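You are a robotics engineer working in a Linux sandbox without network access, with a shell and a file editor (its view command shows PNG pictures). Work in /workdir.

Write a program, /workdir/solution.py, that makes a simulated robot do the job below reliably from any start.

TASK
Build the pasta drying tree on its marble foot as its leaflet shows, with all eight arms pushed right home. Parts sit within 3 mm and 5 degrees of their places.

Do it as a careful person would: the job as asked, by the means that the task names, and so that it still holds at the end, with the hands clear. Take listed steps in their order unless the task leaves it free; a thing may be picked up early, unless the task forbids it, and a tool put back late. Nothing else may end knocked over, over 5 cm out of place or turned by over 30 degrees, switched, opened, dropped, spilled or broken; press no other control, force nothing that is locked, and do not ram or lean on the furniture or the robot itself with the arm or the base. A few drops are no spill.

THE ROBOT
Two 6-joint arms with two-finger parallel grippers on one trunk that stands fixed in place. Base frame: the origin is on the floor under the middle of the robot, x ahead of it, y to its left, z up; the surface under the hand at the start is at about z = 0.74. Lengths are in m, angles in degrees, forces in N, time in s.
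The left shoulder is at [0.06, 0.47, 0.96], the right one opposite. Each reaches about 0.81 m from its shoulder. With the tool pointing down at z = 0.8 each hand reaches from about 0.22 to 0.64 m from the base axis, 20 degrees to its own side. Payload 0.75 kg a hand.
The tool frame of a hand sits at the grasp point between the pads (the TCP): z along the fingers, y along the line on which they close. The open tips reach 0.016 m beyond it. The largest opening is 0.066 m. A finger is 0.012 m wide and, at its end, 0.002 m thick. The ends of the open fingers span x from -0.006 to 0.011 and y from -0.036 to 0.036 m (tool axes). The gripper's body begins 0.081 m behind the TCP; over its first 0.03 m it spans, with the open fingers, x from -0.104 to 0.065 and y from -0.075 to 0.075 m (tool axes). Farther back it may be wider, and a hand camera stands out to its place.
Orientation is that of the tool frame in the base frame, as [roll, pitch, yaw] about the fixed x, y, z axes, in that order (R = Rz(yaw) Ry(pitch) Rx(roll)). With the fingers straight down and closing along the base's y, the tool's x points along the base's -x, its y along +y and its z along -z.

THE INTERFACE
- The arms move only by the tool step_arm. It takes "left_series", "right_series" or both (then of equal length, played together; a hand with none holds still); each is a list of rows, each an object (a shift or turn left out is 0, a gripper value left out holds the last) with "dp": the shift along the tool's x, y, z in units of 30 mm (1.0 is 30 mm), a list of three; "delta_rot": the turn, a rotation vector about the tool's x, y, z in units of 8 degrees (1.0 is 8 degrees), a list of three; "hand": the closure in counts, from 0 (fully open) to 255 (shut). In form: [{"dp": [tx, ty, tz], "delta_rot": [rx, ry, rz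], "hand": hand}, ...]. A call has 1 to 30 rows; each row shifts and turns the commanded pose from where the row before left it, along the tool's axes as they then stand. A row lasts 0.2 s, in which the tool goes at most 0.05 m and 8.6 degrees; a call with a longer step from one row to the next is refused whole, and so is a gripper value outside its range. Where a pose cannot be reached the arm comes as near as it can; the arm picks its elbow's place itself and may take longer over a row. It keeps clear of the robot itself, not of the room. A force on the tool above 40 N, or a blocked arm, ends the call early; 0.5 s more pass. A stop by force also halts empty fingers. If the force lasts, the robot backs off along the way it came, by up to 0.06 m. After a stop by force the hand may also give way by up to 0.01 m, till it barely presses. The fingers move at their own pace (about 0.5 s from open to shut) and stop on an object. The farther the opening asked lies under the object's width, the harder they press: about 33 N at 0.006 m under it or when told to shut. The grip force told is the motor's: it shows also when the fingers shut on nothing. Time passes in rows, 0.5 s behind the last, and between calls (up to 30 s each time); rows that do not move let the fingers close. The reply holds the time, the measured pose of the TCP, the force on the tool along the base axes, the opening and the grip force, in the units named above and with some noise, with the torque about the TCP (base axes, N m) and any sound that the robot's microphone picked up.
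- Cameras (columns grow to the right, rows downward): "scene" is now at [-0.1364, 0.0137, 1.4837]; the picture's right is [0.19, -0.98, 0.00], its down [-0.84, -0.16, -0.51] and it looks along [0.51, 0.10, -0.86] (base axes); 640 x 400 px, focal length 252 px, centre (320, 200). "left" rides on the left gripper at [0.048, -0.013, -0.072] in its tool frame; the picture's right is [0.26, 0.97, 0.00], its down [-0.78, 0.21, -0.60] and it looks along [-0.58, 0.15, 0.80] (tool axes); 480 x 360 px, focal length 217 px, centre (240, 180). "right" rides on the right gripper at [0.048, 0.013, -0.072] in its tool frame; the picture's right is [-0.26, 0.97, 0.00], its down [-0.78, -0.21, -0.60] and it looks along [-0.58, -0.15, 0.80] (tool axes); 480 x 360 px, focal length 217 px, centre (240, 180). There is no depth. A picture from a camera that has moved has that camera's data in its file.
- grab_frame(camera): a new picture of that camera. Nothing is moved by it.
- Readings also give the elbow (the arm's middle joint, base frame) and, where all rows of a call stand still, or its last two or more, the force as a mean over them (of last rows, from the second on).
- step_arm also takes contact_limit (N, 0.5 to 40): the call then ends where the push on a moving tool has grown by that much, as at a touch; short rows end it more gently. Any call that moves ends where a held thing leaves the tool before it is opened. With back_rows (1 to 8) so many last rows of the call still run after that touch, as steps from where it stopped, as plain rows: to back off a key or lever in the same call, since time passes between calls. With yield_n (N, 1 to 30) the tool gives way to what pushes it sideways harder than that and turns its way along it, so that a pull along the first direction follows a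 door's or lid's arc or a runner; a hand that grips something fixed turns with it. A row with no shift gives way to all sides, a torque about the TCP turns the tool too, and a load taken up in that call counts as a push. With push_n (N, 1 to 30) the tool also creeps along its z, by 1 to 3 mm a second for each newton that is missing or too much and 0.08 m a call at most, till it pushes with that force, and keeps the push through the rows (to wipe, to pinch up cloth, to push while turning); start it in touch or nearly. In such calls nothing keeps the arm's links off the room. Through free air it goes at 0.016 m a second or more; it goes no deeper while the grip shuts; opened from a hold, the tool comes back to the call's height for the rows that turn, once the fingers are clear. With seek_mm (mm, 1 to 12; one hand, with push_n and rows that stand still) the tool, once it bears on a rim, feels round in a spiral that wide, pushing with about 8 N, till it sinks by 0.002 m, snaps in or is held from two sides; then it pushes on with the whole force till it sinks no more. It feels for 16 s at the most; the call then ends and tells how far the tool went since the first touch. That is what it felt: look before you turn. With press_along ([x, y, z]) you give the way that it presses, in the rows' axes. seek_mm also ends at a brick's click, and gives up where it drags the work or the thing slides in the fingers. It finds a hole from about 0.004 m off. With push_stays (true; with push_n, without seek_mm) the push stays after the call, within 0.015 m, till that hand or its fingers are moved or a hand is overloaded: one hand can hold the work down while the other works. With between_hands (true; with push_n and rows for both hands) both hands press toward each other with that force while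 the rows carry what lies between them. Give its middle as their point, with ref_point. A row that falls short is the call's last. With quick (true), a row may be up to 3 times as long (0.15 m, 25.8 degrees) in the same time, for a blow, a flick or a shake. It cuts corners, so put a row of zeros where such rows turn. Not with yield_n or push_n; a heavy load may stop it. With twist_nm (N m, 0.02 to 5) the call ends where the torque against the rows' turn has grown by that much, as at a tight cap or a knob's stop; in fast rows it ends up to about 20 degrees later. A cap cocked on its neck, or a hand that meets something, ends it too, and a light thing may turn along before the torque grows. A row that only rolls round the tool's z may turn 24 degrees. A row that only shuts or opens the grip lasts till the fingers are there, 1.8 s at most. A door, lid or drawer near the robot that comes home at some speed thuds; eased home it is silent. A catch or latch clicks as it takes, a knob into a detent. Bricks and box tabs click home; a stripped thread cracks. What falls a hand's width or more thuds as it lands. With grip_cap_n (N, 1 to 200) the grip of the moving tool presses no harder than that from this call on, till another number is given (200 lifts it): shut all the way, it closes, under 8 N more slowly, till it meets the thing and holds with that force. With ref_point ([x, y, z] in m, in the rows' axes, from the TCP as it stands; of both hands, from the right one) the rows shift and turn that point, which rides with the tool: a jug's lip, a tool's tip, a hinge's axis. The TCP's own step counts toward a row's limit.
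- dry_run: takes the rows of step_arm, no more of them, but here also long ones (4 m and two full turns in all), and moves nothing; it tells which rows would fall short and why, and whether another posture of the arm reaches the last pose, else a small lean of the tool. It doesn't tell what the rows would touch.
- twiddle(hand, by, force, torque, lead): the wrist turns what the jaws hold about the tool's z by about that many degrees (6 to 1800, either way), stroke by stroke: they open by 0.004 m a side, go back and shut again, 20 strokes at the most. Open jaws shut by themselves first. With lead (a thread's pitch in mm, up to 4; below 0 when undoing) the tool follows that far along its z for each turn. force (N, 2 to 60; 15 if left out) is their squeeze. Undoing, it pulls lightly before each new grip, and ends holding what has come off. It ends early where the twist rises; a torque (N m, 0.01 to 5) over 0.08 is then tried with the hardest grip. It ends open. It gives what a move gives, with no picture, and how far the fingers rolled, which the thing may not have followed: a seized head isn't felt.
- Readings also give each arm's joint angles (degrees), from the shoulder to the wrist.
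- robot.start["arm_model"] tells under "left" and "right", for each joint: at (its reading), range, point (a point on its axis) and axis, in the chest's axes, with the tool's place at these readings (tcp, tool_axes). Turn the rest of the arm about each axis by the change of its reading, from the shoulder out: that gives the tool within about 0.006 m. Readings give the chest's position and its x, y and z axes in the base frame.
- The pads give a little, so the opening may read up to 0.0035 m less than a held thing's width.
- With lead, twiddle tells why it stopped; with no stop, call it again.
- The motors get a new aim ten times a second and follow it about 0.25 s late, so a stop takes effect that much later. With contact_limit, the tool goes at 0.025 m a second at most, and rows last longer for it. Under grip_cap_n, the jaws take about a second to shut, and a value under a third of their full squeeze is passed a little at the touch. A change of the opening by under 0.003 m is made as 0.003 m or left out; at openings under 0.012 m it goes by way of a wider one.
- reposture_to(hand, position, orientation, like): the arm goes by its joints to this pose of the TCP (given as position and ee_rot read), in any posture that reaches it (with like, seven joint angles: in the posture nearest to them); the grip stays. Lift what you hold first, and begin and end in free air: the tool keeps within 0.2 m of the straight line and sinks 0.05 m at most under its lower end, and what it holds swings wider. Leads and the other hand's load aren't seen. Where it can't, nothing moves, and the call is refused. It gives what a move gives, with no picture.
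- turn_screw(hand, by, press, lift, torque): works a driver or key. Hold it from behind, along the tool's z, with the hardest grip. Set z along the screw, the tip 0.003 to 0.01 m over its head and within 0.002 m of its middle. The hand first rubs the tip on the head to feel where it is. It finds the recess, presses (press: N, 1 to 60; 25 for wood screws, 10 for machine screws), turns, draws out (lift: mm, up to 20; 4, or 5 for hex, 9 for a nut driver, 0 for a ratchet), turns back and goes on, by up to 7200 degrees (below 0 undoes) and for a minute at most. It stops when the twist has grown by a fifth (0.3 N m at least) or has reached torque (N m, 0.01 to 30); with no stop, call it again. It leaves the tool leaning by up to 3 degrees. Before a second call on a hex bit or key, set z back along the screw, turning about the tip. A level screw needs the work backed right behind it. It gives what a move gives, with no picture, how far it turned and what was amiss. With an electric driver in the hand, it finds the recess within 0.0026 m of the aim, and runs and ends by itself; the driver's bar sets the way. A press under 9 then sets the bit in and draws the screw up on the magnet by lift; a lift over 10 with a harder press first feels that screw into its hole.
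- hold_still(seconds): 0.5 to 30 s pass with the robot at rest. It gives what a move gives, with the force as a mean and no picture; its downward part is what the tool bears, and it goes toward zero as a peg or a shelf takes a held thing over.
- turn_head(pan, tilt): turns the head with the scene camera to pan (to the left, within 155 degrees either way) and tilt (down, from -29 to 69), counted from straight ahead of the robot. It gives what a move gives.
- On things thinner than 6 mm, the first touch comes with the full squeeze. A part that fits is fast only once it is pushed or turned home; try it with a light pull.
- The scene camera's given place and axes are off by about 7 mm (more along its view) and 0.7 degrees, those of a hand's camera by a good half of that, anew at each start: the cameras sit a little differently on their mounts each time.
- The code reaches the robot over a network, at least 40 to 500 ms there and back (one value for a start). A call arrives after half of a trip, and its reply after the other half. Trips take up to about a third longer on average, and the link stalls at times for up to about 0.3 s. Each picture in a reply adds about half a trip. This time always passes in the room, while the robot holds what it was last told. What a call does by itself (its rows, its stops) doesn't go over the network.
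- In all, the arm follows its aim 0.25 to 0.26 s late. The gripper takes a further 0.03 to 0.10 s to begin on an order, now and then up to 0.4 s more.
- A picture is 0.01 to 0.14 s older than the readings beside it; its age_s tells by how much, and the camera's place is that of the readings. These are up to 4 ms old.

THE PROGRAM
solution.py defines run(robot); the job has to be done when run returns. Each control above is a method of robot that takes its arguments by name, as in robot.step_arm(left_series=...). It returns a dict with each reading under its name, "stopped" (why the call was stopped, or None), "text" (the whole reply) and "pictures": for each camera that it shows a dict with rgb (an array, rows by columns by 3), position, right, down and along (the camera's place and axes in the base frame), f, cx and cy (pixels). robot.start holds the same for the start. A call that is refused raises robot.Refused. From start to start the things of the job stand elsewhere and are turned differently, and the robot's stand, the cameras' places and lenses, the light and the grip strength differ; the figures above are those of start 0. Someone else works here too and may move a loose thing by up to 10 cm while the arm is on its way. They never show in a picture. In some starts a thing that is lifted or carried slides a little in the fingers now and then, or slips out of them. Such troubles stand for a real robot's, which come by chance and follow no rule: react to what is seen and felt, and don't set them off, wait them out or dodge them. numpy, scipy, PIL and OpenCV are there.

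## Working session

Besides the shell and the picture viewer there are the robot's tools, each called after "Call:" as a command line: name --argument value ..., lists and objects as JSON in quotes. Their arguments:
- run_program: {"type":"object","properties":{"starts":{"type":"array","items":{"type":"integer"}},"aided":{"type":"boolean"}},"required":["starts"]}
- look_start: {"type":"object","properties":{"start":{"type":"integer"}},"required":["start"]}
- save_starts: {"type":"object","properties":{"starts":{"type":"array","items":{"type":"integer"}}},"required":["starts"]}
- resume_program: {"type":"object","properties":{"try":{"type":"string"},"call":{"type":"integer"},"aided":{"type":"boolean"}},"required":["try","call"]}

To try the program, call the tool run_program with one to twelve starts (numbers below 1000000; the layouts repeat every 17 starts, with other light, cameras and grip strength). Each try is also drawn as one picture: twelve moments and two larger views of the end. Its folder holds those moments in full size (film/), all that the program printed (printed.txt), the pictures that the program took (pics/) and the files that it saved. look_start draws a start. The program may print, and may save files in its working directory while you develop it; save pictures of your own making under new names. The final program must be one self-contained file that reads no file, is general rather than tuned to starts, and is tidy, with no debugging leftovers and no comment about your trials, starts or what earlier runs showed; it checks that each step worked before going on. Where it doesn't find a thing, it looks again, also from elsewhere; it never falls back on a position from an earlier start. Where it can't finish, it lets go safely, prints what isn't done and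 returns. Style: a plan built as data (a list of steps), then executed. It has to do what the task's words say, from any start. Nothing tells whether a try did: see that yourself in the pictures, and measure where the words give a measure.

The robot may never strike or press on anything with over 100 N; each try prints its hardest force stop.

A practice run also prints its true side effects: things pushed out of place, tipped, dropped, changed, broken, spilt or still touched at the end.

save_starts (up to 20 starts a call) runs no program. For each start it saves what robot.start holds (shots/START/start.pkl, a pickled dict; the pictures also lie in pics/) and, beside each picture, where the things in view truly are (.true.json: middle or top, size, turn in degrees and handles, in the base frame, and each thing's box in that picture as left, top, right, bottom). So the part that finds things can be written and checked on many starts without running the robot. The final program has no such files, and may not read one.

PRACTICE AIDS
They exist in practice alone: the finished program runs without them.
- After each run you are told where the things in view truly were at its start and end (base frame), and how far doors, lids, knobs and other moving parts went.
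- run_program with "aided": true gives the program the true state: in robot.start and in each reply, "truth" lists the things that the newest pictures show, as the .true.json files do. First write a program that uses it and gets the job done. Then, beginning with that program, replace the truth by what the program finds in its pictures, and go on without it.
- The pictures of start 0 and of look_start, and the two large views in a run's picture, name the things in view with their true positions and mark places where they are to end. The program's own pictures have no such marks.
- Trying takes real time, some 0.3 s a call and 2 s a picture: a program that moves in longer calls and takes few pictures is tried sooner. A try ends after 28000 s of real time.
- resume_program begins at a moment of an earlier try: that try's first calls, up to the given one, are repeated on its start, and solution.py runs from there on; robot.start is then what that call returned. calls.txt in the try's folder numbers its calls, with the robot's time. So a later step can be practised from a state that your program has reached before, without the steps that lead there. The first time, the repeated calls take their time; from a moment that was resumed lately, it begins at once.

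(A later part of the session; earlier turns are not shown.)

```bash
cd /workdir && cat src/75_build.py src/80_plan.py
```

```text
# ---------------------------------------------------------------- building

SPAN = 0.16  # the radius that the fitted arms sweep
TWIST = 2.35  # degrees by which a tenon is twisted when it turns the foot


class Builder(Handler):
    """The steps of the job. The left hand stacks, turns and holds the tree; the right one fits the arms."""

    def __init__(self, robot):
        super().__init__(robot)
        self.workplace = None
        self.tries = 0  # at fitting an arm, since the left hand last took the hub

    def survey(self):
        """Calibrates the cameras, finds the table and all parts, and chooses where to build."""
        for arm in self.arms if self.table is None else ():
            for y in (0.3, 0.2, 0.38):
                arm.reset(pointing([0.3, y * arm.sign, 1.06], 0, 0))
                arm.grip(0.066)
                if self.calibrate(arm):
                    break
            arm.reset(arm.parked)
        view = self.overview()
        self.table = self.table or self.chart(view)
        for part in self.parts.values():
            while part.parent is None:
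                self.seek(part, view)
        self.track(view, self.foot)
        self.table = self.chart(view)
        arms = [part.world() for part in self.parts.values() if part.is_arm]
        axis = np.linalg.svd([T[:3, 2] for T in arms])[2][0]
        self.table.rack = frame(about_z(heading(axis)), [*np.mean(arms, axis=0)[:2, 3], TABLE])
        self.workplace = self.best_workplace()

    def small_parts(self):
        return [part for part in self.loose() if part is not self.foot and not part.is_arm]

    def best_workplace(self, shunned=()):
        """Where both hands reach the tree well and its arms can swing round; the foot's own place if that will do."""
        spots = np.vstack([self.foot.at, self.table.spots(0.01, 0.09)])
        rack = from_segment(spots, *carry(self.table.rack, [[0, -0.125, 0], [0, 0.125, 0]]))
        faults = np.array([self.left.distance(spots) - 0.6, self.right.distance(spots) - 0.71, 0.21 - rack,
                           spots[:, 0] + SPAN + 0.02 - min(self.table.backs), 0.085 - self.table.inset(spots)])
        drag = np.linalg.norm(spots - self.foot.at, axis=1)
        crowd = sum(ramp(np.linalg.norm(spots - part.at, axis=1), 0.2, 0.12) for part in self.small_parts())
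        crowd += sum(12 * ramp(np.linalg.norm(spots - part.at, axis=1), 0.25, 0.05) for part in shunned)
        brink = ramp(spots[:, 0] - self.table.front, 0.14, 0.08)  # an arm that slips here may fall off the table
        return spots[(20 * faults.clip(0).sum(0) + drag + 0.1 * (drag > 0) + 0.08 * crowd + 0.06 * brink).argmin()]

    def canopy(self):
        """Points all over the room that the tree and its lower arms will take."""
        rings = [(0.03, z) for z in np.arange(0, 0.3, 0.02)] + [(r, 0.18) for r in np.arange(SPAN, 0.03, -0.02)]
        return np.array([self.workplace + level(a) * r + UP * z for r, z in rings for a in range(0, 360, 8)])

    def in_the_way(self):
        """The small parts that the foot would run into, or that could not be taken from under the arms."""
        for part in self.small_parts():
            lane = from_segment(part.at, self.foot.at, self.workplace)
            if lane < min(0.095 + part.shape.radius, np.linalg.norm(part.at - self.foot.at) - 2 * MM):
                yield part
            elif part.name not in ("column", "dark hub") and np.linalg.norm(part.at - self.workplace) < 0.26:
                choice = self.choose(self.left, part, [part.world()], [self.canopy()])
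                if choice is None or choice.cost > 5:
                    yield part

    def fitter(self, part):
        return self.right if part.is_arm else self.left

    def berths(self, part, arm):
        """Free spots on the table that this hand reaches, away from the tree and handy for fitting; the best first."""
        spots = self.table.spots(0.02, 0.09 if part.is_arm else 0.05)
        spots = spots[np.maximum(arm.distance(spots), self.fitter(part).distance(spots)) < 0.67]
        others = np.vstack([carry(other.world(), other.skin[::3]) for other in self.known([part])])
        room = np.linalg.norm(spots[:, None, :2] - others[:, :2], axis=2).min(1) - HALF_ARM * part.is_arm
        room = np.minimum(room, from_segment(spots, self.foot.at, self.workplace) - 0.075)
        faults = np.array([0.08 - room, 0.23 - np.linalg.norm(spots - self.workplace, axis=1),
                           abs(self.fitter(part).distance(spots) - 0.42) - 0.12,
                           spots[:, 0] + 0.12 - min(self.table.backs)])
        cost = 10 * faults.clip(0).sum(0) + 0.3 * np.linalg.norm(spots - part.at, axis=1)
        chosen = []
        for k in np.argsort(cost):
            if room[k] > 0.045 and len(chosen) < 3 and all(np.linalg.norm(spots[k] - spot) > 0.05 for spot in chosen):
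                chosen.append(spots[k])
        return chosen

    def resting_poses(self, part, arm):
        """Lists of poses to put a part down in: standing, else lying across the left hand's way, else as it is."""
        spots, yaws, R = self.berths(part, arm), range(0, 360, 30), part.world()[:3, :3]
        if not part.is_arm:
            for spot in spots:
                yield [frame(about_z(yaw), spot) for yaw in yaws]
        for spot in spots:
            lying = product(yaws, (0,)) if part.is_arm else product((-90, 90), range(0, 360, 90))
            yield [frame(about_z(self.left.bearing(spot) + turn) @ about_y(90) @ about_z(face),
                         spot + UP * max(part.width / 2, 8 * MM)) for turn, face in lying]
        for spot in spots:
            yield [frame(about_z(yaw) @ R, spot - UP * (part.skin @ R[2]).min()) for yaw in yaws]

    def move_aside(self, part):
        """Moves a loose part to a free spot, with whichever hand can."""
        places = zip_longest(*(self.resting_poses(part, arm) for arm in self.arms), fillvalue=[])
        for skews, lists in product(((0,), (-15, 15, -30, 30, 45)), places):
            options = [(self.choose(arm, part, poses, skews=skews), arm, poses)
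                       for arm, poses in zip(self.arms, lists) if poses]
            options = [(choice.cost + 5 * (arm.load is not None) + 8 * (arm is not self.fitter(part)), choice, arm, poses)
                       for choice, arm, poses in options if choice]
            if options:
                _, choice, arm, destinations = min(options, key=lambda option: option[0])
                if arm.load:
                    self.empty(arm)
                    return self.move_aside(part)
                self.pick(arm, part, choice)
                self.put_down(arm, destinations)
                return True
        return False

    def empty(self, arm, but=None):
        """Frees a hand: of the tree where it is, of a loose part at a free spot."""
        part = arm.load
        if part is None or part is but:
            return
        if part.host or part is self.foot:
            return self.let_go(arm)
        self.put_down(arm, [part.origin @ shift(0, 0, slide * MM) for slide in (0, -10, 10, -20, 20) if part.is_arm])

    def put_down(self, arm, preferred):
        """Puts the held part down in one of the preferred poses, else at a free spot, else where it came from."""
        part, space = arm.load, Space(self, arm, arm.load.opening)
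        if part.is_arm:  # however it has swung in the fingers, what it is laid on will level it
            part.as_gripped((inverse(part.gripped) @ part.T)[2, 3])
        for destinations in filter(len, (preferred, *self.resting_poses(part, arm), [part.origin])):
            cost, T = self.easiest(arm, space, destinations)
            if cost < np.inf:
                return self.set_down(arm, T)
        part.as_gripped()
        raise Trouble(f"there is no place to put the {part.name} down")

    def easiest(self, arm, space, destinations):
        """The cost of the best of these poses for the held part, and that pose."""
        tools = [T @ inverse(arm.load.T) for T in destinations]
        costs = [arm.strain(T) + self.squeeze(space, T) for T in tools]
        return min(costs), destinations[int(np.argmin(costs))]

    def fetch(self, arm, part, destinations):
        """Picks up a loose part so that it can be brought to one of the destinations, or makes that easier."""
        for side in (40, -40) if part.askew else ():
            self.inspect(part, side)
        choice = self.choose(arm, part, destinations)
        if choice is None and not part.askew:
            self.inspect(part, 0)
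            choice = self.choose(arm, part, destinations)
        if choice:
            return self.pick(arm, part, choice)
        near = sorted((other for other in self.loose() if other is not self.foot and (other is part or not other.is_arm)),
                      key=lambda other: np.linalg.norm(other.at - part.at))
        moved = any(self.move_aside(other) for other in near if np.linalg.norm(other.at - part.at) < 0.2)
        if not (moved or self.make_way(part)):
            self.mislay(part)
        raise Trouble(f"the {part.name} could not be taken as it lay")

    def make_way(self, part):
        """Walks the tree away from a part that it screens from both hands, while it is low enough not to tip."""
        hub = self.parts["dark hub"]
        if not hub.home or self.parts["teal hub"].host or np.linalg.norm(part.at - self.foot.at) > 0.25:
            return False
        for arm in self.arms:
            self.empty(arm)
        self.workplace = self.best_workplace([part])
        for other in list(self.in_the_way()):
            if other is not part:
                self.move_aside(other)
        self.hold(hub)
        for _ in range(5):
            if np.linalg.norm(self.foot.at - self.workplace) > 0.01:
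                self.turn(hub, 60, 0.02)
                self.turn(hub, -60, 0.02)
        self.turn(hub, PLAY)
        self.square_up(hub.name)
        return True

    def make_room(self):
        for part in self.parts.values():
            if part.parent is None and not part.is_arm:
                self.seek(part)
        for arm in self.arms:
            self.empty(arm, self.foot)
        for part in list(self.in_the_way()):
            if not self.move_aside(part):
                self.workplace = self.best_workplace()

    def bring_foot(self):
        """Slides the foot, which is too heavy to lift, to the workplace by its tenon."""
        foot = self.foot
        for arm in self.arms:
            self.empty(arm)
        if foot.parent is None:
            self.seek(foot)
        if np.linalg.norm(foot.at - self.workplace) > 0.012:
            self.workplace = self.best_workplace()
            self.make_room()
        if np.linalg.norm(foot.at - self.workplace) > 0.012:
            ends = [frame(about_z(turn) @ foot.world()[:3, :3], self.workplace) for turn in (0, -20, 20)]
            choices = [(self.choose(arm, foot, ends), arm) for arm in self.arms]
            choice, arm = min(choices, key=lambda entry: entry[0].cost if entry[0] else np.inf)
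            if choice is None:
                raise Trouble("neither hand can slide the foot")
            self.grasp(arm, foot, choice.grasp)
            for _ in range(3):
                if np.linalg.norm(foot.at - self.workplace) > 0.007:
                    lead = unit(self.workplace - foot.at) * 5 * MM
                    arm.glide(shift(lead) @ choice.destination, 0.006, foot.T)
            self.let_go(arm)
            self.park(self.right)
        for side in (20, -20):
            self.park(self.right)
            self.confirm(self.left, foot, self.peer(self.left, foot.at + UP * 0.03, side, 0.06))

    def fit(self, arm, part, host, seats):
        """Fits a part at one of these seats of host, lets go, and sees that it is home."""
        self.empty(arm, part)
        if part.host is None:
            if part.misses >= MISSES:
                self.empty(arm)
                part.misses = 0
            if part.parent is None:
                self.seek(part)
            destinations = [host.world() @ seat for seat in seats]
            if arm.load is None:
                self.fetch(arm, part, destinations)
            cost, T = self.easiest(arm, Space(self, arm, part.opening), destinations)
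            if cost == np.inf:
                self.empty(arm)
                raise Trouble(f"the {part.name} lay awkwardly in the hand")
            self.enter(arm, host, next(seat for seat, there in zip(seats, destinations) if there is T))
        else:
            if arm.load is None:
                choice = self.choose(arm, part, [part.world()])
                if choice is None:
                    raise Trouble(f"the {part.name} is out of the hand's reach")
                self.grasp(arm, part, choice.grasp)
            self.press(arm)
        self.let_go(arm)
        if self.proud(arm, part) > (2.2 + 1.5 * part.presses) * MM:
            part.presses += 1
            raise Trouble(f"the {part.name} is not quite home")
        part.home = True

    def stack(self, name, host_name):
        part, host = self.parts[name], self.parts[host_name]
        self.empty(self.right)
        self.park(self.right)
        self.fit(self.left, part, host, host.top_seats())

    def turn(self, hub, degrees, stride=0.0):
        """Turns the whole tree by the held hub, upright over its foot, and shifts it by up to stride toward the
        workplace; slowly, since rattling works the arms loose."""
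        foot, below = self.foot, hub.below()
        way = self.workplace - foot.at
        drift = unit(way) * min(np.linalg.norm(way), stride)
        at = foot.at + drift + UP * (sum(part.shape.height for part in below) - 1.5 * MM)
        try:
            self.left.glide(frame(about_z(heading(hub.world()[:3, 0]) + degrees), at), 0.004, hub.T)
        finally:
            if hub.parent is self.left.tool and abs(degrees) > 6:
                hub.blur(hub.axial(0, 4))
                for part in below[1:]:
                    part.reseat()
                foot.T = foot.T @ frame(about_z(heading(hub.offset()[:3, 0])))
                foot.blur(spread([4 + stride / MM / 2] * 2 + [0], [0, 0, 5]))
                hub.rejoin()

    def stroke(self, hub, degrees):
        """Takes the hub anew by two flats without holes, and turns it clockwise by this much into the holding pose."""
        side = self.left.bearing(self.foot.at) - 45 + degrees - heading(hub.world()[:3, 0])

        def grasp(tilt):
            return pointing(UP * 0.028, side, tilt) @ inverse(PAD)

        tilt = min((30, 35, 40, 45), key=lambda tilt: abs(tilt - 40) / 10 + sum(
            self.left.strain(hub.world() @ frame(about_z(turn)) @ grasp(tilt)) for turn in (0, -degrees)))
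        self.grasp(self.left, hub, grasp(tilt), looks=(0.055,))
        self.tries = 0
        if abs(degrees) > 6:
            self.turn(hub, -degrees - 2 * PLAY, 5 * MM * (abs(degrees) > 26))
            self.turn(hub, PLAY)
        self.check_load(self.left, self.picture(self.left))

    def fitted_arms(self, hub):
        return [part for part in self.parts.values() if part.is_arm and part.host is hub]

    def to_turn(self, hub, seat):
        """How far the tree must turn clockwise for this hole to face the right hand."""
        return wrap(heading((hub.world() @ seat)[:3, 2]) - self.left.bearing(self.foot.at) + 90 - 160) + 160

    def present(self, hub):
        """Turns and holds the tree with a hole that wants an arm toward the right hand; gives its seat and its arm."""
        for _ in range(5):
            holes = [(seat, next((part for part in self.fitted_arms(hub) if np.allclose(part.seat, seat)), None))
                     for seat in hub.hole_seats()]
            seat, part = min((hole for hole in holes if not (hole[1] and hole[1].home)),
                             key=lambda hole: self.to_turn(hub, hole[0]))
            if self.left.load is hub and self.to_turn(hub, seat) < 18 and self.tries < MISSES:
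                self.tries += 1
                return seat, part
            if self.right.load and self.right.load.host:
                self.let_go(self.right)
            if self.left.load is hub:  # let go while twisted, the tree would spring back and jolt its arms loose
                self.square_up(hub.name)
            self.empty(self.left)
            degrees = self.to_turn(hub, seat)
            self.stroke(hub, degrees if degrees < 112 else (degrees - 22) % 90 + 22)
        raise Trouble(f"no hole of the {hub.name} comes round")

    def next_arm(self, destination):
        """The spare arm to fit next. One that has fallen may lie on the others, so it is sought and taken first."""
        spare = [part for part in self.parts.values() if part.is_arm and part.host is None]
        lost = [part for part in spare if part.parent is None]
        if lost == spare or not all(part.sought for part in lost):
            for part in lost:
                part.sought = True
            self.seek(lost[0])
        spare = sorted((part for part in spare if part.parent),
                       key=lambda part: (not part.askew, self.right.distance(part.at)))
        return next((part for part in spare if self.choose(self.right, part, [destination])), spare[0])

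    def fit_arm(self, hub_name, _):
        hub = self.parts[hub_name]
        seat, part = self.present(hub)
        self.fit(self.right, part or self.right.load or self.next_arm(hub.world() @ seat), hub, [seat])

    def hold(self, hub):
        """Takes the hub into the holding pose, by way of a clockwise turn."""
        self.park(self.right)
        if self.left.load is not hub:
            self.stroke(hub, wrap(self.to_turn(hub, hub.hole_seats()[0]) - 55, 90) + 55)

    def square_up(self, hub_name):
        """Turning leaves every tenon at one end of its play; turning back and forth shares that out."""
        hub = self.parts[hub_name]
        self.hold(hub)
        joints = len(hub.below())
        square = heading(hub.world()[:3, 0]) + TWIST * joints - PLAY
        for beyond in (PLAY * (joints - 2), 0):
            self.turn(hub, wrap(square + beyond - heading(hub.world()[:3, 0])))
        self.let_go(self.left)
        self.confirm(self.left, hub)

    def withdraw(self):
        """Frees both hands and takes them clear, as far as that can be done."""
        for arm in self.arms:
            for action in (self.empty, self.park):
                try:
                    action(arm)
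                except (Trouble, self.robot.Refused) as trouble:
                    print(trouble)


# -------------------------------------------------------------------- plan

Step = namedtuple("Step", "words action arguments")


def tier(hub):
    return [*(Step(f"push arm {n} of 4 home in the {hub}", Builder.fit_arm, (hub, n)) for n in range(1, 5)),
            Step(f"square up the tree under the {hub}", Builder.square_up, (hub,))]


PLAN = [
    Step("find the parts", Builder.survey, ()),
    Step("make room for the tree", Builder.make_room, ()),
    Step("bring the foot within reach", Builder.bring_foot, ()),
    Step("put the column on the foot", Builder.stack, ("column", "foot")),
    Step("put the dark hub on the column", Builder.stack, ("dark hub", "column")),
    *tier("dark hub"),
    Step("put the spacer on the dark hub", Builder.stack, ("spacer", "dark hub")),
    Step("put the teal hub on the spacer", Builder.stack, ("teal hub", "spacer")),
    *tier("teal hub"),
    Step("put the finial on the teal hub", Builder.stack, ("finial", "teal hub")),
]
TRIES = 15


def holds(builder, step):
    """Whether what a finished step achieved is still so."""
    if step.action is Builder.bring_foot:
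        in_place = np.linalg.norm(builder.foot.at - builder.workplace) < 0.04
        return builder.foot.parent is not None and (in_place or builder.parts["column"].home)
    if step.action is Builder.stack:
        return builder.parts[step.arguments[0]].home
    if step.action is Builder.fit_arm:
        return sum(part.home for part in builder.fitted_arms(builder.parts[step.arguments[0]])) >= step.arguments[1]
    return True


def run(robot):
    builder, finished, failures = Builder(robot), set(), Counter()
    while True:
        open_steps = [step for step in PLAN if step not in finished or not holds(builder, step)]
        if not open_steps or failures[open_steps[0]] >= TRIES:
            break
        step = open_steps[0]
        try:
            step.action(builder, *step.arguments)
            finished.add(step)
            print("done:", step.words)
        except Exception as trouble:  # whatever stops a step, the hands must not be left holding something
            failures[step] += 1
            print(f"trouble ({step.words}): {trouble}")
    builder.withdraw()
    for step in open_steps:
        print("not done:", step.words)
```

Call:
run_program --starts '[1026,1027,1028,1029,1030,1031,1032,1033,1034,1035,1036,1037]' --aided false

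```text
start 1026: the program ran to its end; ended at 1292 s after 569 calls; force stops 0; side effects: none; picture: runs/065_start1026/film.png
truly, at the start (base frame, m): marble foot middle [0.385, 0.021, 0.76], turned -90.0 degrees; tall column middle [0.459, 0.196, 0.812], turned -146.0 degrees; dark hub middle [0.533, -0.007, 0.765], turned 164.0 degrees; short spacer middle [0.436, 0.314, 0.767], turned 58.0 degrees; teal hub middle [0.53, 0.114, 0.765], turned -104.0 degrees; ball finial middle [0.543, 0.317, 0.766], turned 117.0 degrees; drying arm middle [0.284, -0.232, 0.761], turned 0.0 degrees; drying arm middle [0.319, -0.234, 0.761], turned 0.0 degrees; drying arm middle [0.354, -0.236, 0.761], turned 0.0 degrees; drying arm middle [0.389, -0.237, 0.761], turned 0.0 degrees; drying arm middle [0.424, -0.239, 0.761], turned 0.0 degrees; drying arm middle [0.459, -0.24, 0.761], turned 0.0 degrees; drying arm middle [0.494, -0.242, 0.761], turned 0.0 degrees; drying arm middle [0.529, -0.243, 0.761], turned 0.0 degrees; arm rest middle [0.406, -0.238, 0.75], turned -93.0 degrees; leaflet middle [0.694, -0.177, 0.873], turned -89.0 degrees
truly, at the end (base frame, m): marble foot middle [0.388, 0.026, 0.76], turned 45.0 degrees; tall column middle [0.388, 0.026, 0.838], turned -135.0 degrees; dark hub middle [0.388, 0.026, 0.921], turned -45.0 degrees; short spacer middle [0.388, 0.026, 0.959], turned 134.0 degrees; teal hub middle [0.388, 0.026, 0.997], turned 44.0 degrees; ball finial middle [0.388, 0.026, 1.034], turned 44.0 degrees; drying arm middle [0.469, 0.028, 0.919], turned -180.0 degrees; drying arm middle [0.386, 0.107, 0.919], turned -90.0 degrees; drying arm middle [0.306, 0.024, 0.919], turned 0.0 degrees; drying arm middle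 [0.39, -0.055, 0.919], turned 90.0 degrees; drying arm middle [0.443, -0.034, 0.995], turned 133.0 degrees; drying arm middle [0.447, 0.081, 0.995], turned -137.0 degrees; drying arm middle [0.332, 0.085, 0.995], turned -46.0 degrees; drying arm middle [0.329, -0.03, 0.995], turned 44.0 degrees
done: find the parts
done: make room for the tree
done: bring the foot within reach
done: put the column on the foot
done: put the dark hub on the column
done: push arm 1 of 4 home in the dark hub
done: push arm 2 of 4 home in the dark hub
done: push arm 3 of 4 home in the dark hub
done: push arm 4 of 4 home in the dark hub
done: square up the tree under the dark hub
done: put the spacer on the dark hub
done: put the teal hub on the spacer
done: push arm 1 of 4 home in the teal hub
done: push arm 2 of 4 home in the teal hub
done: push arm 3 of 4 home in the teal hub
done: push arm 4 of 4 home in the teal hub
done: square up the tree under the teal hub
done: put the finial on the teal hub

start 1027: the program ran to its end; ended at 1113 s after 561 calls; force stops 0; side effects: none; picture: runs/065_start1027/film.png
truly, at the start (base frame, m): marble foot middle [0.32, -0.057, 0.76], turned -83.0 degrees; tall column middle [0.38, 0.242, 0.812], turned -6.0 degrees; dark hub middle [0.277, 0.326, 0.765], turned 88.0 degrees; short spacer middle [0.498, 0.088, 0.767], turned 150.0 degrees; teal hub middle [0.331, 0.13, 0.765], turned 128.0 degrees; ball finial middle [0.238, 0.121, 0.766], turned -81.0 degrees; drying arm middle [0.248, -0.308, 0.761], turned 0.0 degrees; drying arm middle [0.283, -0.31, 0.761], turned 0.0 degrees; drying arm middle [0.318, -0.313, 0.761], turned 0.0 degrees; drying arm middle [0.353, -0.316, 0.761], turned 0.0 degrees; drying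 arm middle [0.388, -0.319, 0.761], turned 0.0 degrees; drying arm middle [0.423, -0.321, 0.761], turned 0.0 degrees; drying arm middle [0.458, -0.324, 0.761], turned 0.0 degrees; drying arm middle [0.492, -0.327, 0.761], turned 0.0 degrees; arm rest middle [0.37, -0.317, 0.75], turned -94.0 degrees; leaflet middle [0.654, -0.279, 0.873], turned -90.0 degrees
truly, at the end (base frame, m): marble foot middle [0.325, -0.052, 0.76], turned 38.0 degrees; tall column middle [0.325, -0.052, 0.838], turned 128.0 degrees; dark hub middle [0.325, -0.052, 0.921], turned -142.0 degrees; short spacer middle [0.325, -0.052, 0.959], turned -53.0 degrees; teal hub middle [0.325, -0.052, 0.997], turned 127.0 degrees; ball finial middle [0.325, -0.052, 1.034], turned 37.0 degrees; drying arm middle [0.406, -0.06, 0.919], turned -100.0 degrees; drying arm middle [0.334, 0.029, 0.919], turned -97.0 degrees; drying arm middle [0.244, -0.044, 0.919], turned -7.0 degrees; drying arm middle [0.317, -0.133, 0.919], turned 83.0 degrees; drying arm middle [0.374, -0.117, 0.995], turned 126.0 degrees; drying arm middle [0.391, -0.004, 0.995], turned -143.0 degrees; drying arm middle [0.277, 0.013, 0.995], turned -53.0 degrees; drying arm middle [0.26, -0.101, 0.995], turned 37.0 degrees; arm rest middle [0.378, -0.319, 0.75], turned -94.0 degrees
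done: find the parts
done: make room for the tree
done: bring the foot within reach
done: put the column on the foot
done: put the dark hub on the column
done: push arm 1 of 4 home in the dark hub
done: push arm 2 of 4 home in the dark hub
done: push arm 3 of 4 home in the dark hub
done: push arm 4 of 4 home in the dark hub
done: square up the tree under the dark hub
done: put the spacer on the dark hub
done: put the teal hub on the spacer
done: push arm 1 of 4 home in the teal hub
done: push arm 2 of 4 home in the teal hub
done: push arm 3 of 4 home in the teal hub
done: push arm 4 of 4 home in the teal hub
done: square up the tree under the teal hub
done: put the finial on the teal hub

start 1028: the program ran to its end; ended at 1164 s after 588 calls; force stops 0; side effects: none; picture: runs/065_start1028/film.png
truly, at the start (base frame, m): marble foot middle [0.385, -0.126, 0.76], turned -154.0 degrees; tall column middle [0.524, 0.3, 0.812], turned -17.0 degrees; dark hub middle [0.325, 0.267, 0.765], turned 166.0 degrees; short spacer middle [0.514, 0.115, 0.767], turned -25.0 degrees; teal hub middle [0.515, 0.028, 0.765], turned 176.0 degrees; ball finial middle [0.509, 0.225, 0.766], turned -60.0 degrees; drying arm middle [0.318, -0.359, 0.761], turned 0.0 degrees; drying arm middle [0.353, -0.36, 0.761], turned 0.0 degrees; drying arm middle [0.388, -0.361, 0.761], turned 0.0 degrees; drying arm middle [0.423, -0.361, 0.761], turned 0.0 degrees; drying arm middle [0.458, -0.362, 0.761], turned 0.0 degrees; drying arm middle [0.493, -0.363, 0.761], turned 0.0 degrees; drying arm middle [0.528, -0.363, 0.761], turned 0.0 degrees; drying arm middle [0.563, -0.364, 0.761], turned 0.0 degrees; arm rest middle [0.44, -0.362, 0.75], turned -91.0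 degrees; leaflet middle [0.701, 0.16, 0.873], turned 90.0 degrees
truly, at the end (base frame, m): marble foot middle [0.375, -0.039, 0.76], turned -50.0 degrees; tall column middle [0.375, -0.039, 0.838], turned -50.0 degrees; dark hub middle [0.375, -0.039, 0.921], turned -50.0 degrees; short spacer middle [0.375, -0.04, 0.959], turned 40.0 degrees; teal hub middle [0.375, -0.04, 0.997], turned -140.0 degrees; ball finial middle [0.375, -0.04, 1.034], turned -140.0 degrees; drying arm middle [0.456, -0.044, 0.919], turned 176.0 degrees; drying arm middle [0.38, 0.042, 0.919], turned -94.0 degrees; drying arm middle [0.294, -0.034, 0.919], turned -5.0 degrees; drying arm middle [0.37, -0.121, 0.919], turned 85.0 degrees; drying arm middle [0.426, -0.103, 0.995], turned 129.0 degrees; drying arm middle [0.438, 0.011, 0.995], turned -141.0 degrees; drying arm middle [0.324, 0.024, 0.995], turned -51.0 degrees; drying arm middle [0.312, -0.091, 0.995], turned 39.0 degrees; arm rest middle [0.444, -0.362, 0.75], turned -91.0 degrees
done: find the parts
done: make room for the tree
done: bring the foot within reach
done: put the column on the foot
trouble (put the dark hub on the column): the dark hub is turned another way
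done: put the dark hub on the column
done: push arm 1 of 4 home in the dark hub
done: push arm 2 of 4 home in the dark hub
done: push arm 3 of 4 home in the dark hub
done: push arm 4 of 4 home in the dark hub
done: square up the tree under the dark hub
done: put the spacer on the dark hub
done: put the teal hub on the spacer
done: push arm 1 of 4 home in the teal hub
done: push arm 2 of 4 home in the teal hub
done: push arm 3 of 4 home in the teal hub
done: push arm 4 of 4 home in the teal hub
done: square up the tree under the teal hub
done: put the finial on the teal hub

start 1029: the program ran to its end; ended at 1196 s after 595 calls; force stops 0; side effects: none; picture: runs/065_start1029/film.png
truly, at the start (base frame, m): marble foot middle [0.528, -0.201, 0.76], turned 156.0 degrees; tall column middle [0.541, -0.041, 0.812], turned -84.0 degrees; dark hub middle [0.578, 0.095, 0.765], turned -117.0 degrees; short spacer middle [0.43, 0.268, 0.767], turned -32.0 degrees; teal hub middle [0.46, 0.118, 0.765], turned -74.0 degrees; ball finial middle [0.635, 0.297, 0.766], turned 76.0 degrees; drying arm middle [0.365, -0.41, 0.761], turned 0.0 degrees; drying arm middle [0.4, -0.411, 0.761], turned 0.0 degrees; drying arm middle [0.435, -0.412, 0.761], turned 0.0 degrees; drying arm middle [0.47, -0.413, 0.761], turned 0.0 degrees; drying arm middle [0.505, -0.414, 0.761], turned 0.0 degrees; drying arm middle [0.54, -0.416, 0.761], turned 0.0 degrees; drying arm middle [0.575, -0.417, 0.761], turned 0.0 degrees; drying arm middle [0.61, -0.418, 0.761], turned 0.0 degrees; arm rest middle [0.488, -0.414, 0.75], turned -92.0 degrees
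truly, at the end (base frame, m): marble foot middle [0.424, -0.01, 0.76], turned -44.0 degrees; tall column middle [0.424, -0.01, 0.838], turned 46.0 degrees; dark hub middle [0.424, -0.01, 0.921], turned -43.0 degrees; short spacer middle [0.424, -0.01, 0.959], turned 46.0 degrees; teal hub middle [0.424, -0.011, 0.997], turned -44.0 degrees; ball finial middle [0.424, -0.011, 1.034], turned 46.0 degrees; drying arm middle [0.505, -0.006, 0.919], turned -178.0 degrees; drying arm middle [0.42, 0.071, 0.919], turned -88.0 degrees; drying arm middle [0.342, -0.015, 0.919], turned 2.0 degrees; drying arm middle [0.428, -0.092, 0.919], turned 92.0 degrees; drying arm middle [0.482, -0.067, 0.995], turned 136.0 degrees; drying arm middle [0.48, 0.048, 0.995], turned -134.0 degrees; drying arm middle [0.366, 0.046, 0.995], turned -44.0 degrees; drying arm middle [0.367, -0.069, 0.995], turned 46.0 degrees; arm rest middle [0.487, -0.414, 0.75], turned -92.0 degrees
done: find the parts
trouble (make room for the tree): the left arm can't reach a pose
done: make room for the tree
trouble (bring the foot within reach): the foot slipped in the right hand
done: bring the foot within reach
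done: put the column on the foot
done: put the dark hub on the column
done: push arm 1 of 4 home in the dark hub
done: push arm 2 of 4 home in the dark hub
done: push arm 3 of 4 home in the dark hub
done: push arm 4 of 4 home in the dark hub
done: square up the tree under the dark hub
done: put the spacer on the dark hub
done: put the teal hub on the spacer
done: push arm 1 of 4 home in the teal hub
done: push arm 2 of 4 home in the teal hub
done: push arm 3 of 4 home in the teal hub
done: push arm 4 of 4 home in the teal hub
done: square up the tree under the teal hub
done: put the finial on the teal hub

start 1030: the program ran to its end; ended at 1152 s after 599 calls; force stops 0; side effects: none; picture: runs/065_start1030/film.png
truly, at the start (base frame, m): marble foot middle [0.592, 0.084, 0.76], turned 7.0 degrees; tall column middle [0.539, 0.215, 0.812], turned -3.0 degrees; dark hub middle [0.43, 0.099, 0.765], turned -98.0 degrees; short spacer middle [0.591, 0.31, 0.767], turned -44.0 degrees; teal hub middle [0.686, 0.382, 0.765], turned 150.0 degrees; ball finial middle [0.488, 0.406, 0.766], turned 172.0 degrees; drying arm middle [0.457, -0.254, 0.761], turned 0.0 degrees; drying arm middle [0.491, -0.262, 0.761], turned 0.0 degrees; drying arm middle [0.525, -0.269, 0.761], turned 0.0 degrees; drying arm middle [0.559, -0.276, 0.761], turned 0.0 degrees; drying arm middle [0.594, -0.283, 0.761], turned 0.0 degrees; drying arm middle [0.628, -0.29, 0.761], turned 0.0 degrees; drying arm middle [0.662, -0.297, 0.761], turned 0.0 degrees; drying arm middle [0.696, -0.304, 0.761], turned 0.0 degrees; arm rest middle [0.577, -0.279, 0.75], turned -102.0 degrees
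truly, at the end (base frame, m): marble foot middle [0.499, 0.073, 0.76], turned 144.0 degrees; tall column middle [0.499, 0.073, 0.838], turned 144.0 degrees; dark hub middle [0.499, 0.073, 0.921], turned -34.0 degrees; short spacer middle [0.499, 0.073, 0.959], turned -34.0 degrees; teal hub middle [0.499, 0.073, 0.997], turned 145.0 degrees; ball finial middle [0.499, 0.073, 1.034], turned -124.0 degrees; drying arm middle [0.579, 0.09, 0.919], turned -169.0 degrees; drying arm middle [0.482, 0.153, 0.919], turned -79.0 degrees; drying arm middle [0.419, 0.056, 0.919], turned 11.0 degrees; drying arm middle [0.516, -0.006, 0.919], turned 101.0 degrees; drying arm middle [0.566, 0.028, 0.995], turned 146.0 degrees; drying arm middle [0.546, 0.14, 0.995], turned -125.0 degrees; drying arm middle [0.432, 0.119, 0.995], turned -35.0 degrees; drying arm middle [0.455, 0.005, 0.995], turned 143.0 degrees
done: find the parts
done: make room for the tree
done: bring the foot within reach
done: put the column on the foot
done: put the dark hub on the column
done: push arm 1 of 4 home in the dark hub
done: push arm 2 of 4 home in the dark hub
done: push arm 3 of 4 home in the dark hub
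done: push arm 4 of 4 home in the dark hub
done: square up the tree under the dark hub
done: put the spacer on the dark hub
done: put the teal hub on the spacer
done: push arm 1 of 4 home in the teal hub
trouble (push arm 2 of 4 home in the teal hub): the arm 1 does not go into its fit
done: push arm 2 of 4 home in the teal hub
done: push arm 3 of 4 home in the teal hub
done: push arm 4 of 4 home in the teal hub
done: square up the tree under the teal hub
done: put the finial on the teal hub

start 1031: the program ran to its end; ended at 1152 s after 580 calls; force stops 0; side effects: none; picture: runs/065_start1031/film.png
truly, at the start (base frame, m): marble foot middle [0.411, -0.083, 0.76], turned -102.0 degrees; tall column middle [0.493, 0.049, 0.812], turned 121.0 degrees; dark hub middle [0.562, 0.122, 0.765], turned 3.0 degrees; short spacer middle [0.4, 0.31, 0.767], turned 59.0 degrees; teal hub middle [0.374, 0.121, 0.765], turned -41.0 degrees; ball finial middle [0.44, 0.23, 0.766], turned -104.0 degrees; drying arm middle [0.314, -0.283, 0.761], turned 0.0 degrees; drying arm middle [0.349, -0.283, 0.761], turned 0.0 degrees; drying arm middle [0.384, -0.282, 0.761], turned 0.0 degrees; drying arm middle [0.419, -0.281, 0.761], turned 0.0 degrees; drying arm middle [0.454, -0.281, 0.761], turned 0.0 degrees; drying arm middle [0.489, -0.28, 0.761], turned 0.0 degrees; drying arm middle [0.524, -0.279, 0.761], turned 0.0 degrees; drying arm middle [0.559, -0.279, 0.761], turned 0.0 degrees; arm rest middle [0.437, -0.281, 0.75], turned -89.0 degrees; leaflet middle [0.742, -0.224, 0.873], turned -90.0 degrees
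truly, at the end (base frame, m): marble foot middle [0.387, -0.031, 0.76], turned 43.0 degrees; tall column middle [0.387, -0.031, 0.838], turned -48.0 degrees; dark hub middle [0.387, -0.031, 0.921], turned 133.0 degrees; short spacer middle [0.387, -0.031, 0.959], turned 133.0 degrees; teal hub middle [0.387, -0.031, 0.997], turned 132.0 degrees; ball finial middle [0.387, -0.031, 1.034], turned -48.0 degrees; drying arm middle [0.468, -0.031, 0.919], turned 179.0 degrees; drying arm middle [0.387, 0.051, 0.919], turned -91.0 degrees; drying arm middle [0.305, -0.031, 0.919], turned -1.0 degrees; drying arm middle [0.387, -0.112, 0.919], turned 89.0 degrees; drying arm middle [0.442, -0.092, 0.995], turned 132.0 degrees; drying arm middle [0.447, 0.023, 0.995], turned -138.0 degrees; drying arm middle [0.332, 0.029, 0.995], turned -48.0 degrees; drying arm middle [0.326, -0.085, 0.995], turned 42.0 degrees
done: find the parts
done: make room for the tree
done: bring the foot within reach
done: put the column on the foot
done: put the dark hub on the column
done: push arm 1 of 4 home in the dark hub
done: push arm 2 of 4 home in the dark hub
done: push arm 3 of 4 home in the dark hub
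done: push arm 4 of 4 home in the dark hub
done: square up the tree under the dark hub
done: put the spacer on the dark hub
done: put the teal hub on the spacer
done: push arm 1 of 4 home in the teal hub
done: push arm 2 of 4 home in the teal hub
done: push arm 3 of 4 home in the teal hub
done: push arm 4 of 4 home in the teal hub
done: square up the tree under the teal hub
done: put the finial on the teal hub

start 1032: the program ran to its end; ended at 1785 s after 834 calls; force stops 0; side effects: none; picture: runs/065_start1032/film.png
truly, at the start (base frame, m): marble foot middle [0.461, -0.118, 0.76], turned -67.0 degrees; tall column middle [0.403, 0.245, 0.812], turned 57.0 degrees; dark hub middle [0.336, 0.034, 0.765], turned -96.0 degrees; short spacer middle [0.313, 0.148, 0.767], turned 9.0 degrees; teal hub middle [0.31, -0.142, 0.765], turned -15.0 degrees; ball finial middle [0.452, 0.103, 0.766], turned -171.0 degrees; drying arm middle [0.282, -0.427, 0.761], turned 0.0 degrees; drying arm middle [0.314, -0.414, 0.761], turned 0.0 degrees; drying arm middle [0.346, -0.4, 0.761], turned 0.0 degrees; drying arm middle [0.379, -0.387, 0.761], turned 0.0 degrees; drying arm middle [0.411, -0.373, 0.761], turned 0.0 degrees; drying arm middle [0.443, -0.36, 0.761], turned 0.0 degrees; drying arm middle [0.476, -0.347, 0.761], turned 0.0 degrees; drying arm middle [0.508, -0.333, 0.761], turned 0.0 degrees; arm rest middle [0.395, -0.38, 0.75], turned -68.0 degrees; leaflet middle [0.716, -0.326, 0.873], turned -89.0 degrees
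truly, at the end (base frame, m): marble foot middle [0.392, -0.029, 0.76], turned 42.0 degrees; tall column middle [0.392, -0.029, 0.838], turned 42.0 degrees; dark hub middle [0.392, -0.029, 0.921], turned -47.0 degrees; short spacer middle [0.391, -0.029, 0.959], turned -47.0 degrees; teal hub middle [0.391, -0.029, 0.997], turned -137.0 degrees; ball finial middle [0.391, -0.029, 1.034], turned 133.0 degrees; drying arm middle [0.473, -0.029, 0.919], turned 179.0 degrees; drying arm middle [0.392, 0.054, 0.919], turned -91.0 degrees; drying arm middle [0.31, -0.028, 0.919], turned -1.0 degrees; drying arm middle [0.391, -0.11, 0.919], turned 89.0 degrees; drying arm middle [0.446, -0.089, 0.995], turned 133.0 degrees; drying arm middle [0.452, 0.025, 0.995], turned -138.0 degrees; drying arm middle [0.337, 0.031, 0.995], turned -48.0 degrees; drying arm middle [0.331, -0.083, 0.995], turned 42.0 degrees; arm rest middle [0.396, -0.379, 0.75], turned -67.0 degrees
done: find the parts
done: make room for the tree
trouble (bring the foot within reach): the foot slipped in the right hand
trouble (bring the foot within reach): the foot slipped in the left hand
done: bring the foot within reach
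done: put the column on the foot
done: put the dark hub on the column
done: push arm 1 of 4 home in the dark hub
done: push arm 2 of 4 home in the dark hub
done: push arm 3 of 4 home in the dark hub
done: push arm 4 of 4 home in the dark hub
done: square up the tree under the dark hub
trouble (put the spacer on the dark hub): the spacer does not go into its fit
done: put the spacer on the dark hub
done: put the teal hub on the spacer
done: push arm 1 of 4 home in the teal hub
done: push arm 2 of 4 home in the teal hub
done: push arm 3 of 4 home in the teal hub
done: push arm 4 of 4 home in the teal hub
done: square up the tree under the teal hub
done: put the finial on the teal hub

start 1033: the program ran to its end; ended at 1111 s after 564 calls; force stops 0; side effects: none; picture: runs/065_start1033/film.png
truly, at the start (base frame, m): marble foot middle [0.442, 0.049, 0.76], turned 16.0 degrees; tall column middle [0.532, 0.43, 0.812], turned 176.0 degrees; dark hub middle [0.411, 0.479, 0.765], turned 130.0 degrees; short spacer middle [0.576, 0.068, 0.767], turned 90.0 degrees; teal hub middle [0.438, 0.326, 0.765], turned 13.0 degrees; ball finial middle [0.429, 0.197, 0.766], turned 49.0 degrees; drying arm middle [0.348, -0.18, 0.761], turned 0.0 degrees; drying arm middle [0.382, -0.186, 0.761], turned 0.0 degrees; drying arm middle [0.417, -0.191, 0.761], turned 0.0 degrees; drying arm middle [0.451, -0.197, 0.761], turned 0.0 degrees; drying arm middle [0.486, -0.202, 0.761], turned 0.0 degrees; drying arm middle [0.52, -0.208, 0.761], turned 0.0 degrees; drying arm middle [0.555, -0.213, 0.761], turned 0.0 degrees; drying arm middle [0.589, -0.219, 0.761], turned 0.0 degrees; arm rest middle [0.468, -0.2, 0.75], turned -99.0 degrees
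truly, at the end (base frame, m): marble foot middle [0.443, 0.053, 0.76], turned 141.0 degrees; tall column middle [0.443, 0.053, 0.838], turned 51.0 degrees; dark hub middle [0.443, 0.053, 0.921], turned -129.0 degrees; short spacer middle [0.443, 0.053, 0.959], turned -129.0 degrees; teal hub middle [0.443, 0.054, 0.997], turned 140.0 degrees; ball finial middle [0.443, 0.053, 1.034], turned 140.0 degrees; drying arm middle [0.524, 0.063, 0.919], turned -174.0 degrees; drying arm middle [0.433, 0.134, 0.919], turned -84.0 degrees; drying arm middle [0.362, 0.043, 0.919], turned 6.0 degrees; drying arm middle [0.453, -0.028, 0.919], turned 96.0 degrees; drying arm middle [0.505, 0.001, 0.995], turned 140.0 degrees; drying arm middle [0.496, 0.116, 0.995], turned -130.0 degrees; drying arm middle [0.381, 0.106, 0.995], turned -40.0 degrees; drying arm middle [0.392, -0.009, 0.995], turned 50.0 degrees
done: find the parts
done: make room for the tree
done: bring the foot within reach
done: put the column on the foot
done: put the dark hub on the column
done: push arm 1 of 4 home in the dark hub
done: push arm 2 of 4 home in the dark hub
done: push arm 3 of 4 home in the dark hub
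done: push arm 4 of 4 home in the dark hub
done: square up the tree under the dark hub
done: put the spacer on the dark hub
done: put the teal hub on the spacer
done: push arm 1 of 4 home in the teal hub
done: push arm 2 of 4 home in the teal hub
done: push arm 3 of 4 home in the teal hub
done: push arm 4 of 4 home in the teal hub
done: square up the tree under the teal hub
done: put the finial on the teal hub

start 1034: the program ran to its end; ended at 1127 s after 588 calls; force stops 0; side effects: none; picture: runs/065_start1034/film.png
truly, at the start (base frame, m): marble foot middle [0.543, 0.048, 0.76], turned -77.0 degrees; tall column middle [0.46, 0.29, 0.812], turned -79.0 degrees; dark hub middle [0.576, 0.351, 0.765], turned 170.0 degrees; short spacer middle [0.594, 0.256, 0.767], turned -32.0 degrees; teal hub middle [0.478, 0.194, 0.765], turned 51.0 degrees; ball finial middle [0.371, 0.295, 0.766], turned 179.0 degrees; drying arm middle [0.392, -0.176, 0.761], turned 0.0 degrees; drying arm middle [0.424, -0.19, 0.761], turned 0.0 degrees; drying arm middle [0.456, -0.204, 0.761], turned 0.0 degrees; drying arm middle [0.488, -0.218, 0.761], turned 0.0 degrees; drying arm middle [0.52, -0.232, 0.761], turned 0.0 degrees; drying arm middle [0.552, -0.246, 0.761], turned 0.0 degrees; drying arm middle [0.584, -0.26, 0.761], turned 0.0 degrees; drying arm middle [0.616, -0.274, 0.761], turned 0.0 degrees; arm rest middle [0.504, -0.225, 0.75], turned -114.0 degrees
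truly, at the end (base frame, m): marble foot middle [0.503, 0.072, 0.76], turned 58.0 degrees; tall column middle [0.503, 0.072, 0.838], turned 58.0 degrees; dark hub middle [0.503, 0.072, 0.921], turned -32.0 degrees; short spacer middle [0.503, 0.072, 0.959], turned -122.0 degrees; teal hub middle [0.503, 0.072, 0.997], turned -33.0 degrees; ball finial middle [0.503, 0.071, 1.034], turned -123.0 degrees; drying arm middle [0.582, 0.092, 0.919], turned -166.0 degrees; drying arm middle [0.482, 0.151, 0.919], turned -76.0 degrees; drying arm middle [0.424, 0.051, 0.919], turned 14.0 degrees; drying arm middle [0.524, -0.007, 0.919], turned 104.0 degrees; drying arm middle [0.571, 0.026, 0.995], turned 147.0 degrees; drying arm middle [0.547, 0.14, 0.995], turned -123.0 degrees; drying arm middle [0.435, 0.116, 0.995], turned -33.0 degrees; drying arm middle [0.459, 0.004, 0.995], turned -29.0 degrees
done: find the parts
done: make room for the tree
done: bring the foot within reach
done: put the column on the foot
done: put the dark hub on the column
done: push arm 1 of 4 home in the dark hub
done: push arm 2 of 4 home in the dark hub
done: push arm 3 of 4 home in the dark hub
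done: push arm 4 of 4 home in the dark hub
done: square up the tree under the dark hub
done: put the spacer on the dark hub
done: put the teal hub on the spacer
done: push arm 1 of 4 home in the teal hub
done: push arm 2 of 4 home in the teal hub
done: push arm 3 of 4 home in the teal hub
done: push arm 4 of 4 home in the teal hub
done: square up the tree under the teal hub
done: put the finial on the teal hub

start 1035: the program ran to its end; ended at 1307 s after 650 calls; force stops 0; side effects: none; picture: runs/065_start1035/film.png
truly, at the start (base frame, m): marble foot middle [0.479, -0.098, 0.76], turned -124.0 degrees; tall column middle [0.558, 0.173, 0.812], turned 100.0 degrees; dark hub middle [0.392, 0.33, 0.765], turned 35.0 degrees; short spacer middle [0.615, 0.067, 0.767], turned 137.0 degrees; teal hub middle [0.535, 0.06, 0.765], turned 120.0 degrees; ball finial middle [0.384, 0.22, 0.766], turned -92.0 degrees; drying arm middle [0.361, -0.364, 0.761], turned 0.0 degrees; drying arm middle [0.395, -0.357, 0.761], turned 0.0 degrees; drying arm middle [0.429, -0.351, 0.761], turned 0.0 degrees; drying arm middle [0.464, -0.345, 0.761], turned 0.0 degrees; drying arm middle [0.498, -0.338, 0.761], turned 0.0 degrees; drying arm middle [0.533, -0.332, 0.761], turned 0.0 degrees; drying arm middle [0.567, -0.325, 0.761], turned 0.0 degrees; drying arm middle [0.602, -0.319, 0.761], turned 0.0 degrees; arm rest middle [0.481, -0.341, 0.75], turned -80.0 degrees; leaflet middle [0.756, -0.273, 0.873], turned -89.0 degrees
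truly, at the end (base frame, m): marble foot middle [0.426, -0.011, 0.76], turned -46.0 degrees; tall column middle [0.426, -0.011, 0.838], turned 134.0 degrees; dark hub middle [0.426, -0.011, 0.921], turned 46.0 degrees; short spacer middle [0.426, -0.011, 0.959], turned -44.0 degrees; teal hub middle [0.426, -0.011, 0.997], turned -45.0 degrees; ball finial middle [0.426, -0.011, 1.034], turned -45.0 degrees; drying arm middle [0.507, -0.008, 0.919], turned -179.0 degrees; drying arm middle [0.423, 0.07, 0.919], turned -89.0 degrees; drying arm middle [0.344, -0.014, 0.919], turned 1.0 degrees; drying arm middle [0.429, -0.093, 0.919], turned 91.0 degrees; drying arm middle [0.484, -0.068, 0.995], turned 135.0 degrees; drying arm middle [0.484, 0.046, 0.995], turned -135.0 degrees; drying arm middle [0.369, 0.046, 0.995], turned -45.0 degrees; drying arm middle [0.368, -0.068, 0.995], turned 44.0 degrees
done: find the parts
done: make room for the tree
done: bring the foot within reach
done: put the column on the foot
done: put the dark hub on the column
done: push arm 1 of 4 home in the dark hub
done: push arm 2 of 4 home in the dark hub
done: push arm 3 of 4 home in the dark hub
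done: push arm 4 of 4 home in the dark hub
done: square up the tree under the dark hub
done: put the spacer on the dark hub
done: put the teal hub on the spacer
trouble (push arm 1 of 4 home in the teal hub): the arm 8 does not go into its fit
done: push arm 1 of 4 home in the teal hub
trouble (push arm 2 of 4 home in the teal hub): the arm 3 is not quite home
done: push arm 2 of 4 home in the teal hub
trouble (push arm 3 of 4 home in the teal hub): the arm 4 does not go into its fit
done: push arm 3 of 4 home in the teal hub
trouble (push arm 4 of 4 home in the teal hub): the arm 1 is not quite home
done: push arm 4 of 4 home in the teal hub
done: square up the tree under the teal hub
done: put the finial on the teal hub

start 1036: the program ran to its end; ended at 1319 s after 658 calls; force stops 0; side effects: none; picture: runs/065_start1036/film.png
truly, at the start (base frame, m): marble foot middle [0.446, 0.03, 0.76], turned 91.0 degrees; tall column middle [0.539, 0.313, 0.812], turned -162.0 degrees; dark hub middle [0.423, 0.214, 0.765], turned 167.0 degrees; short spacer middle [0.338, 0.171, 0.767], turned 78.0 degrees; teal hub middle [0.538, 0.204, 0.765], turned 109.0 degrees; ball finial middle [0.425, 0.326, 0.766], turned 158.0 degrees; drying arm middle [0.324, -0.3, 0.761], turned 0.0 degrees; drying arm middle [0.359, -0.297, 0.761], turned 0.0 degrees; drying arm middle [0.394, -0.294, 0.761], turned 0.0 degrees; drying arm middle [0.429, -0.291, 0.761], turned 0.0 degrees; drying arm middle [0.464, -0.288, 0.761], turned 0.0 degrees; drying arm middle [0.498, -0.285, 0.761], turned 0.0 degrees; drying arm middle [0.533, -0.282, 0.761], turned 0.0 degrees; drying arm middle [0.568, -0.279, 0.761], turned 0.0 degrees; arm rest middle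 [0.446, -0.29, 0.75], turned -85.0 degrees; leaflet middle [0.699, -0.22, 0.873], turned -90.0 degrees
truly, at the end (base frame, m): marble foot middle [0.437, 0.024, 0.76], turned -133.0 degrees; tall column middle [0.437, 0.024, 0.838], turned -44.0 degrees; dark hub middle [0.437, 0.024, 0.921], turned -133.0 degrees; short spacer middle [0.437, 0.024, 0.959], turned 47.0 degrees; teal hub middle [0.437, 0.024, 0.997], turned -44.0 degrees; ball finial middle [0.437, 0.024, 1.034], turned 46.0 degrees; drying arm middle [0.518, 0.029, 0.919], turned -178.0 degrees; drying arm middle [0.432, 0.106, 0.919], turned -87.0 degrees; drying arm middle [0.355, 0.019, 0.919], turned 3.0 degrees; drying arm middle [0.442, -0.057, 0.919], turned 93.0 degrees; drying arm middle [0.496, -0.032, 0.995], turned 136.0 degrees; drying arm middle [0.494, 0.082, 0.995], turned -134.0 degrees; drying arm middle [0.379, 0.081, 0.995], turned -44.0 degrees; drying arm middle [0.382, -0.035, 0.995], turned 134.0 degrees
done: find the parts
done: make room for the tree
done: bring the foot within reach
done: put the column on the foot
done: put the dark hub on the column
done: push arm 1 of 4 home in the dark hub
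done: push arm 2 of 4 home in the dark hub
trouble (push arm 3 of 4 home in the dark hub): the arm 1 is not seen to lie right in the right hand
trouble (push arm 3 of 4 home in the dark hub): the arm 1 is not seen to lie right in the right hand
done: push arm 3 of 4 home in the dark hub
done: push arm 4 of 4 home in the dark hub
done: square up the tree under the dark hub
done: put the spacer on the dark hub
done: put the teal hub on the spacer
done: push arm 1 of 4 home in the teal hub
done: push arm 2 of 4 home in the teal hub
done: push arm 3 of 4 home in the teal hub
done: push arm 4 of 4 home in the teal hub
done: square up the tree under the teal hub
done: put the finial on the teal hub

start 1037: the program ran to its end; ended at 1333 s after 583 calls; force stops 0; side effects: none; picture: runs/065_start1037/film.png
truly, at the start (base frame, m): marble foot middle [0.434, 0.022, 0.76], turned -101.0 degrees; tall column middle [0.329, 0.437, 0.812], turned -178.0 degrees; dark hub middle [0.468, 0.426, 0.765], turned -21.0 degrees; short spacer middle [0.449, 0.294, 0.767], turned -170.0 degrees; teal hub middle [0.396, 0.191, 0.765], turned -13.0 degrees; ball finial middle [0.563, 0.343, 0.766], turned -154.0 degrees; drying arm middle [0.291, -0.246, 0.761], turned -180.0 degrees; drying arm middle [0.326, -0.239, 0.761], turned -180.0 degrees; drying arm middle [0.36, -0.232, 0.761], turned -180.0 degrees; drying arm middle [0.394, -0.226, 0.761], turned -180.0 degrees; drying arm middle [0.429, -0.219, 0.761], turned -180.0 degrees; drying arm middle [0.463, -0.212, 0.761], turned -180.0 degrees; drying arm middle [0.497, -0.206, 0.761], turned -180.0 degrees; drying arm middle [0.532, -0.199, 0.761], turned -180.0 degrees; arm rest middle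 [0.411, -0.222, 0.75], turned -79.0 degrees; leaflet middle [0.699, -0.17, 0.873], turned -90.0 degrees
truly, at the end (base frame, m): marble foot middle [0.44, 0.036, 0.76], turned 50.0 degrees; tall column middle [0.44, 0.036, 0.838], turned 49.0 degrees; dark hub middle [0.44, 0.036, 0.921], turned -130.0 degrees; short spacer middle [0.44, 0.036, 0.959], turned -130.0 degrees; teal hub middle [0.44, 0.036, 0.997], turned 140.0 degrees; ball finial middle [0.44, 0.036, 1.034], turned 140.0 degrees; drying arm middle [0.521, 0.045, 0.919], turned -175.0 degrees; drying arm middle [0.431, 0.118, 0.919], turned -85.0 degrees; drying arm middle [0.359, 0.027, 0.919], turned 5.0 degrees; drying arm middle [0.449, -0.045, 0.919], turned 95.0 degrees; drying arm middle [0.502, -0.017, 0.995], turned 139.0 degrees; drying arm middle [0.493, 0.098, 0.995], turned -131.0 degrees; drying arm middle [0.379, 0.089, 0.995], turned -40.0 degrees; drying arm middle [0.388, -0.026, 0.995], turned 49.0 degrees
done: find the parts
done: make room for the tree
done: bring the foot within reach
done: put the column on the foot
done: put the dark hub on the column
done: push arm 1 of 4 home in the dark hub
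done: push arm 2 of 4 home in the dark hub
done: push arm 3 of 4 home in the dark hub
done: push arm 4 of 4 home in the dark hub
done: square up the tree under the dark hub
done: put the spacer on the dark hub
done: put the teal hub on the spacer
done: push arm 1 of 4 home in the teal hub
done: push arm 2 of 4 home in the teal hub
done: push arm 3 of 4 home in the teal hub
done: push arm 4 of 4 home in the teal hub
done: square up the tree under the teal hub
trouble (put the finial on the teal hub): the finial was not seen where it should be
done: put the finial on the teal hub
```

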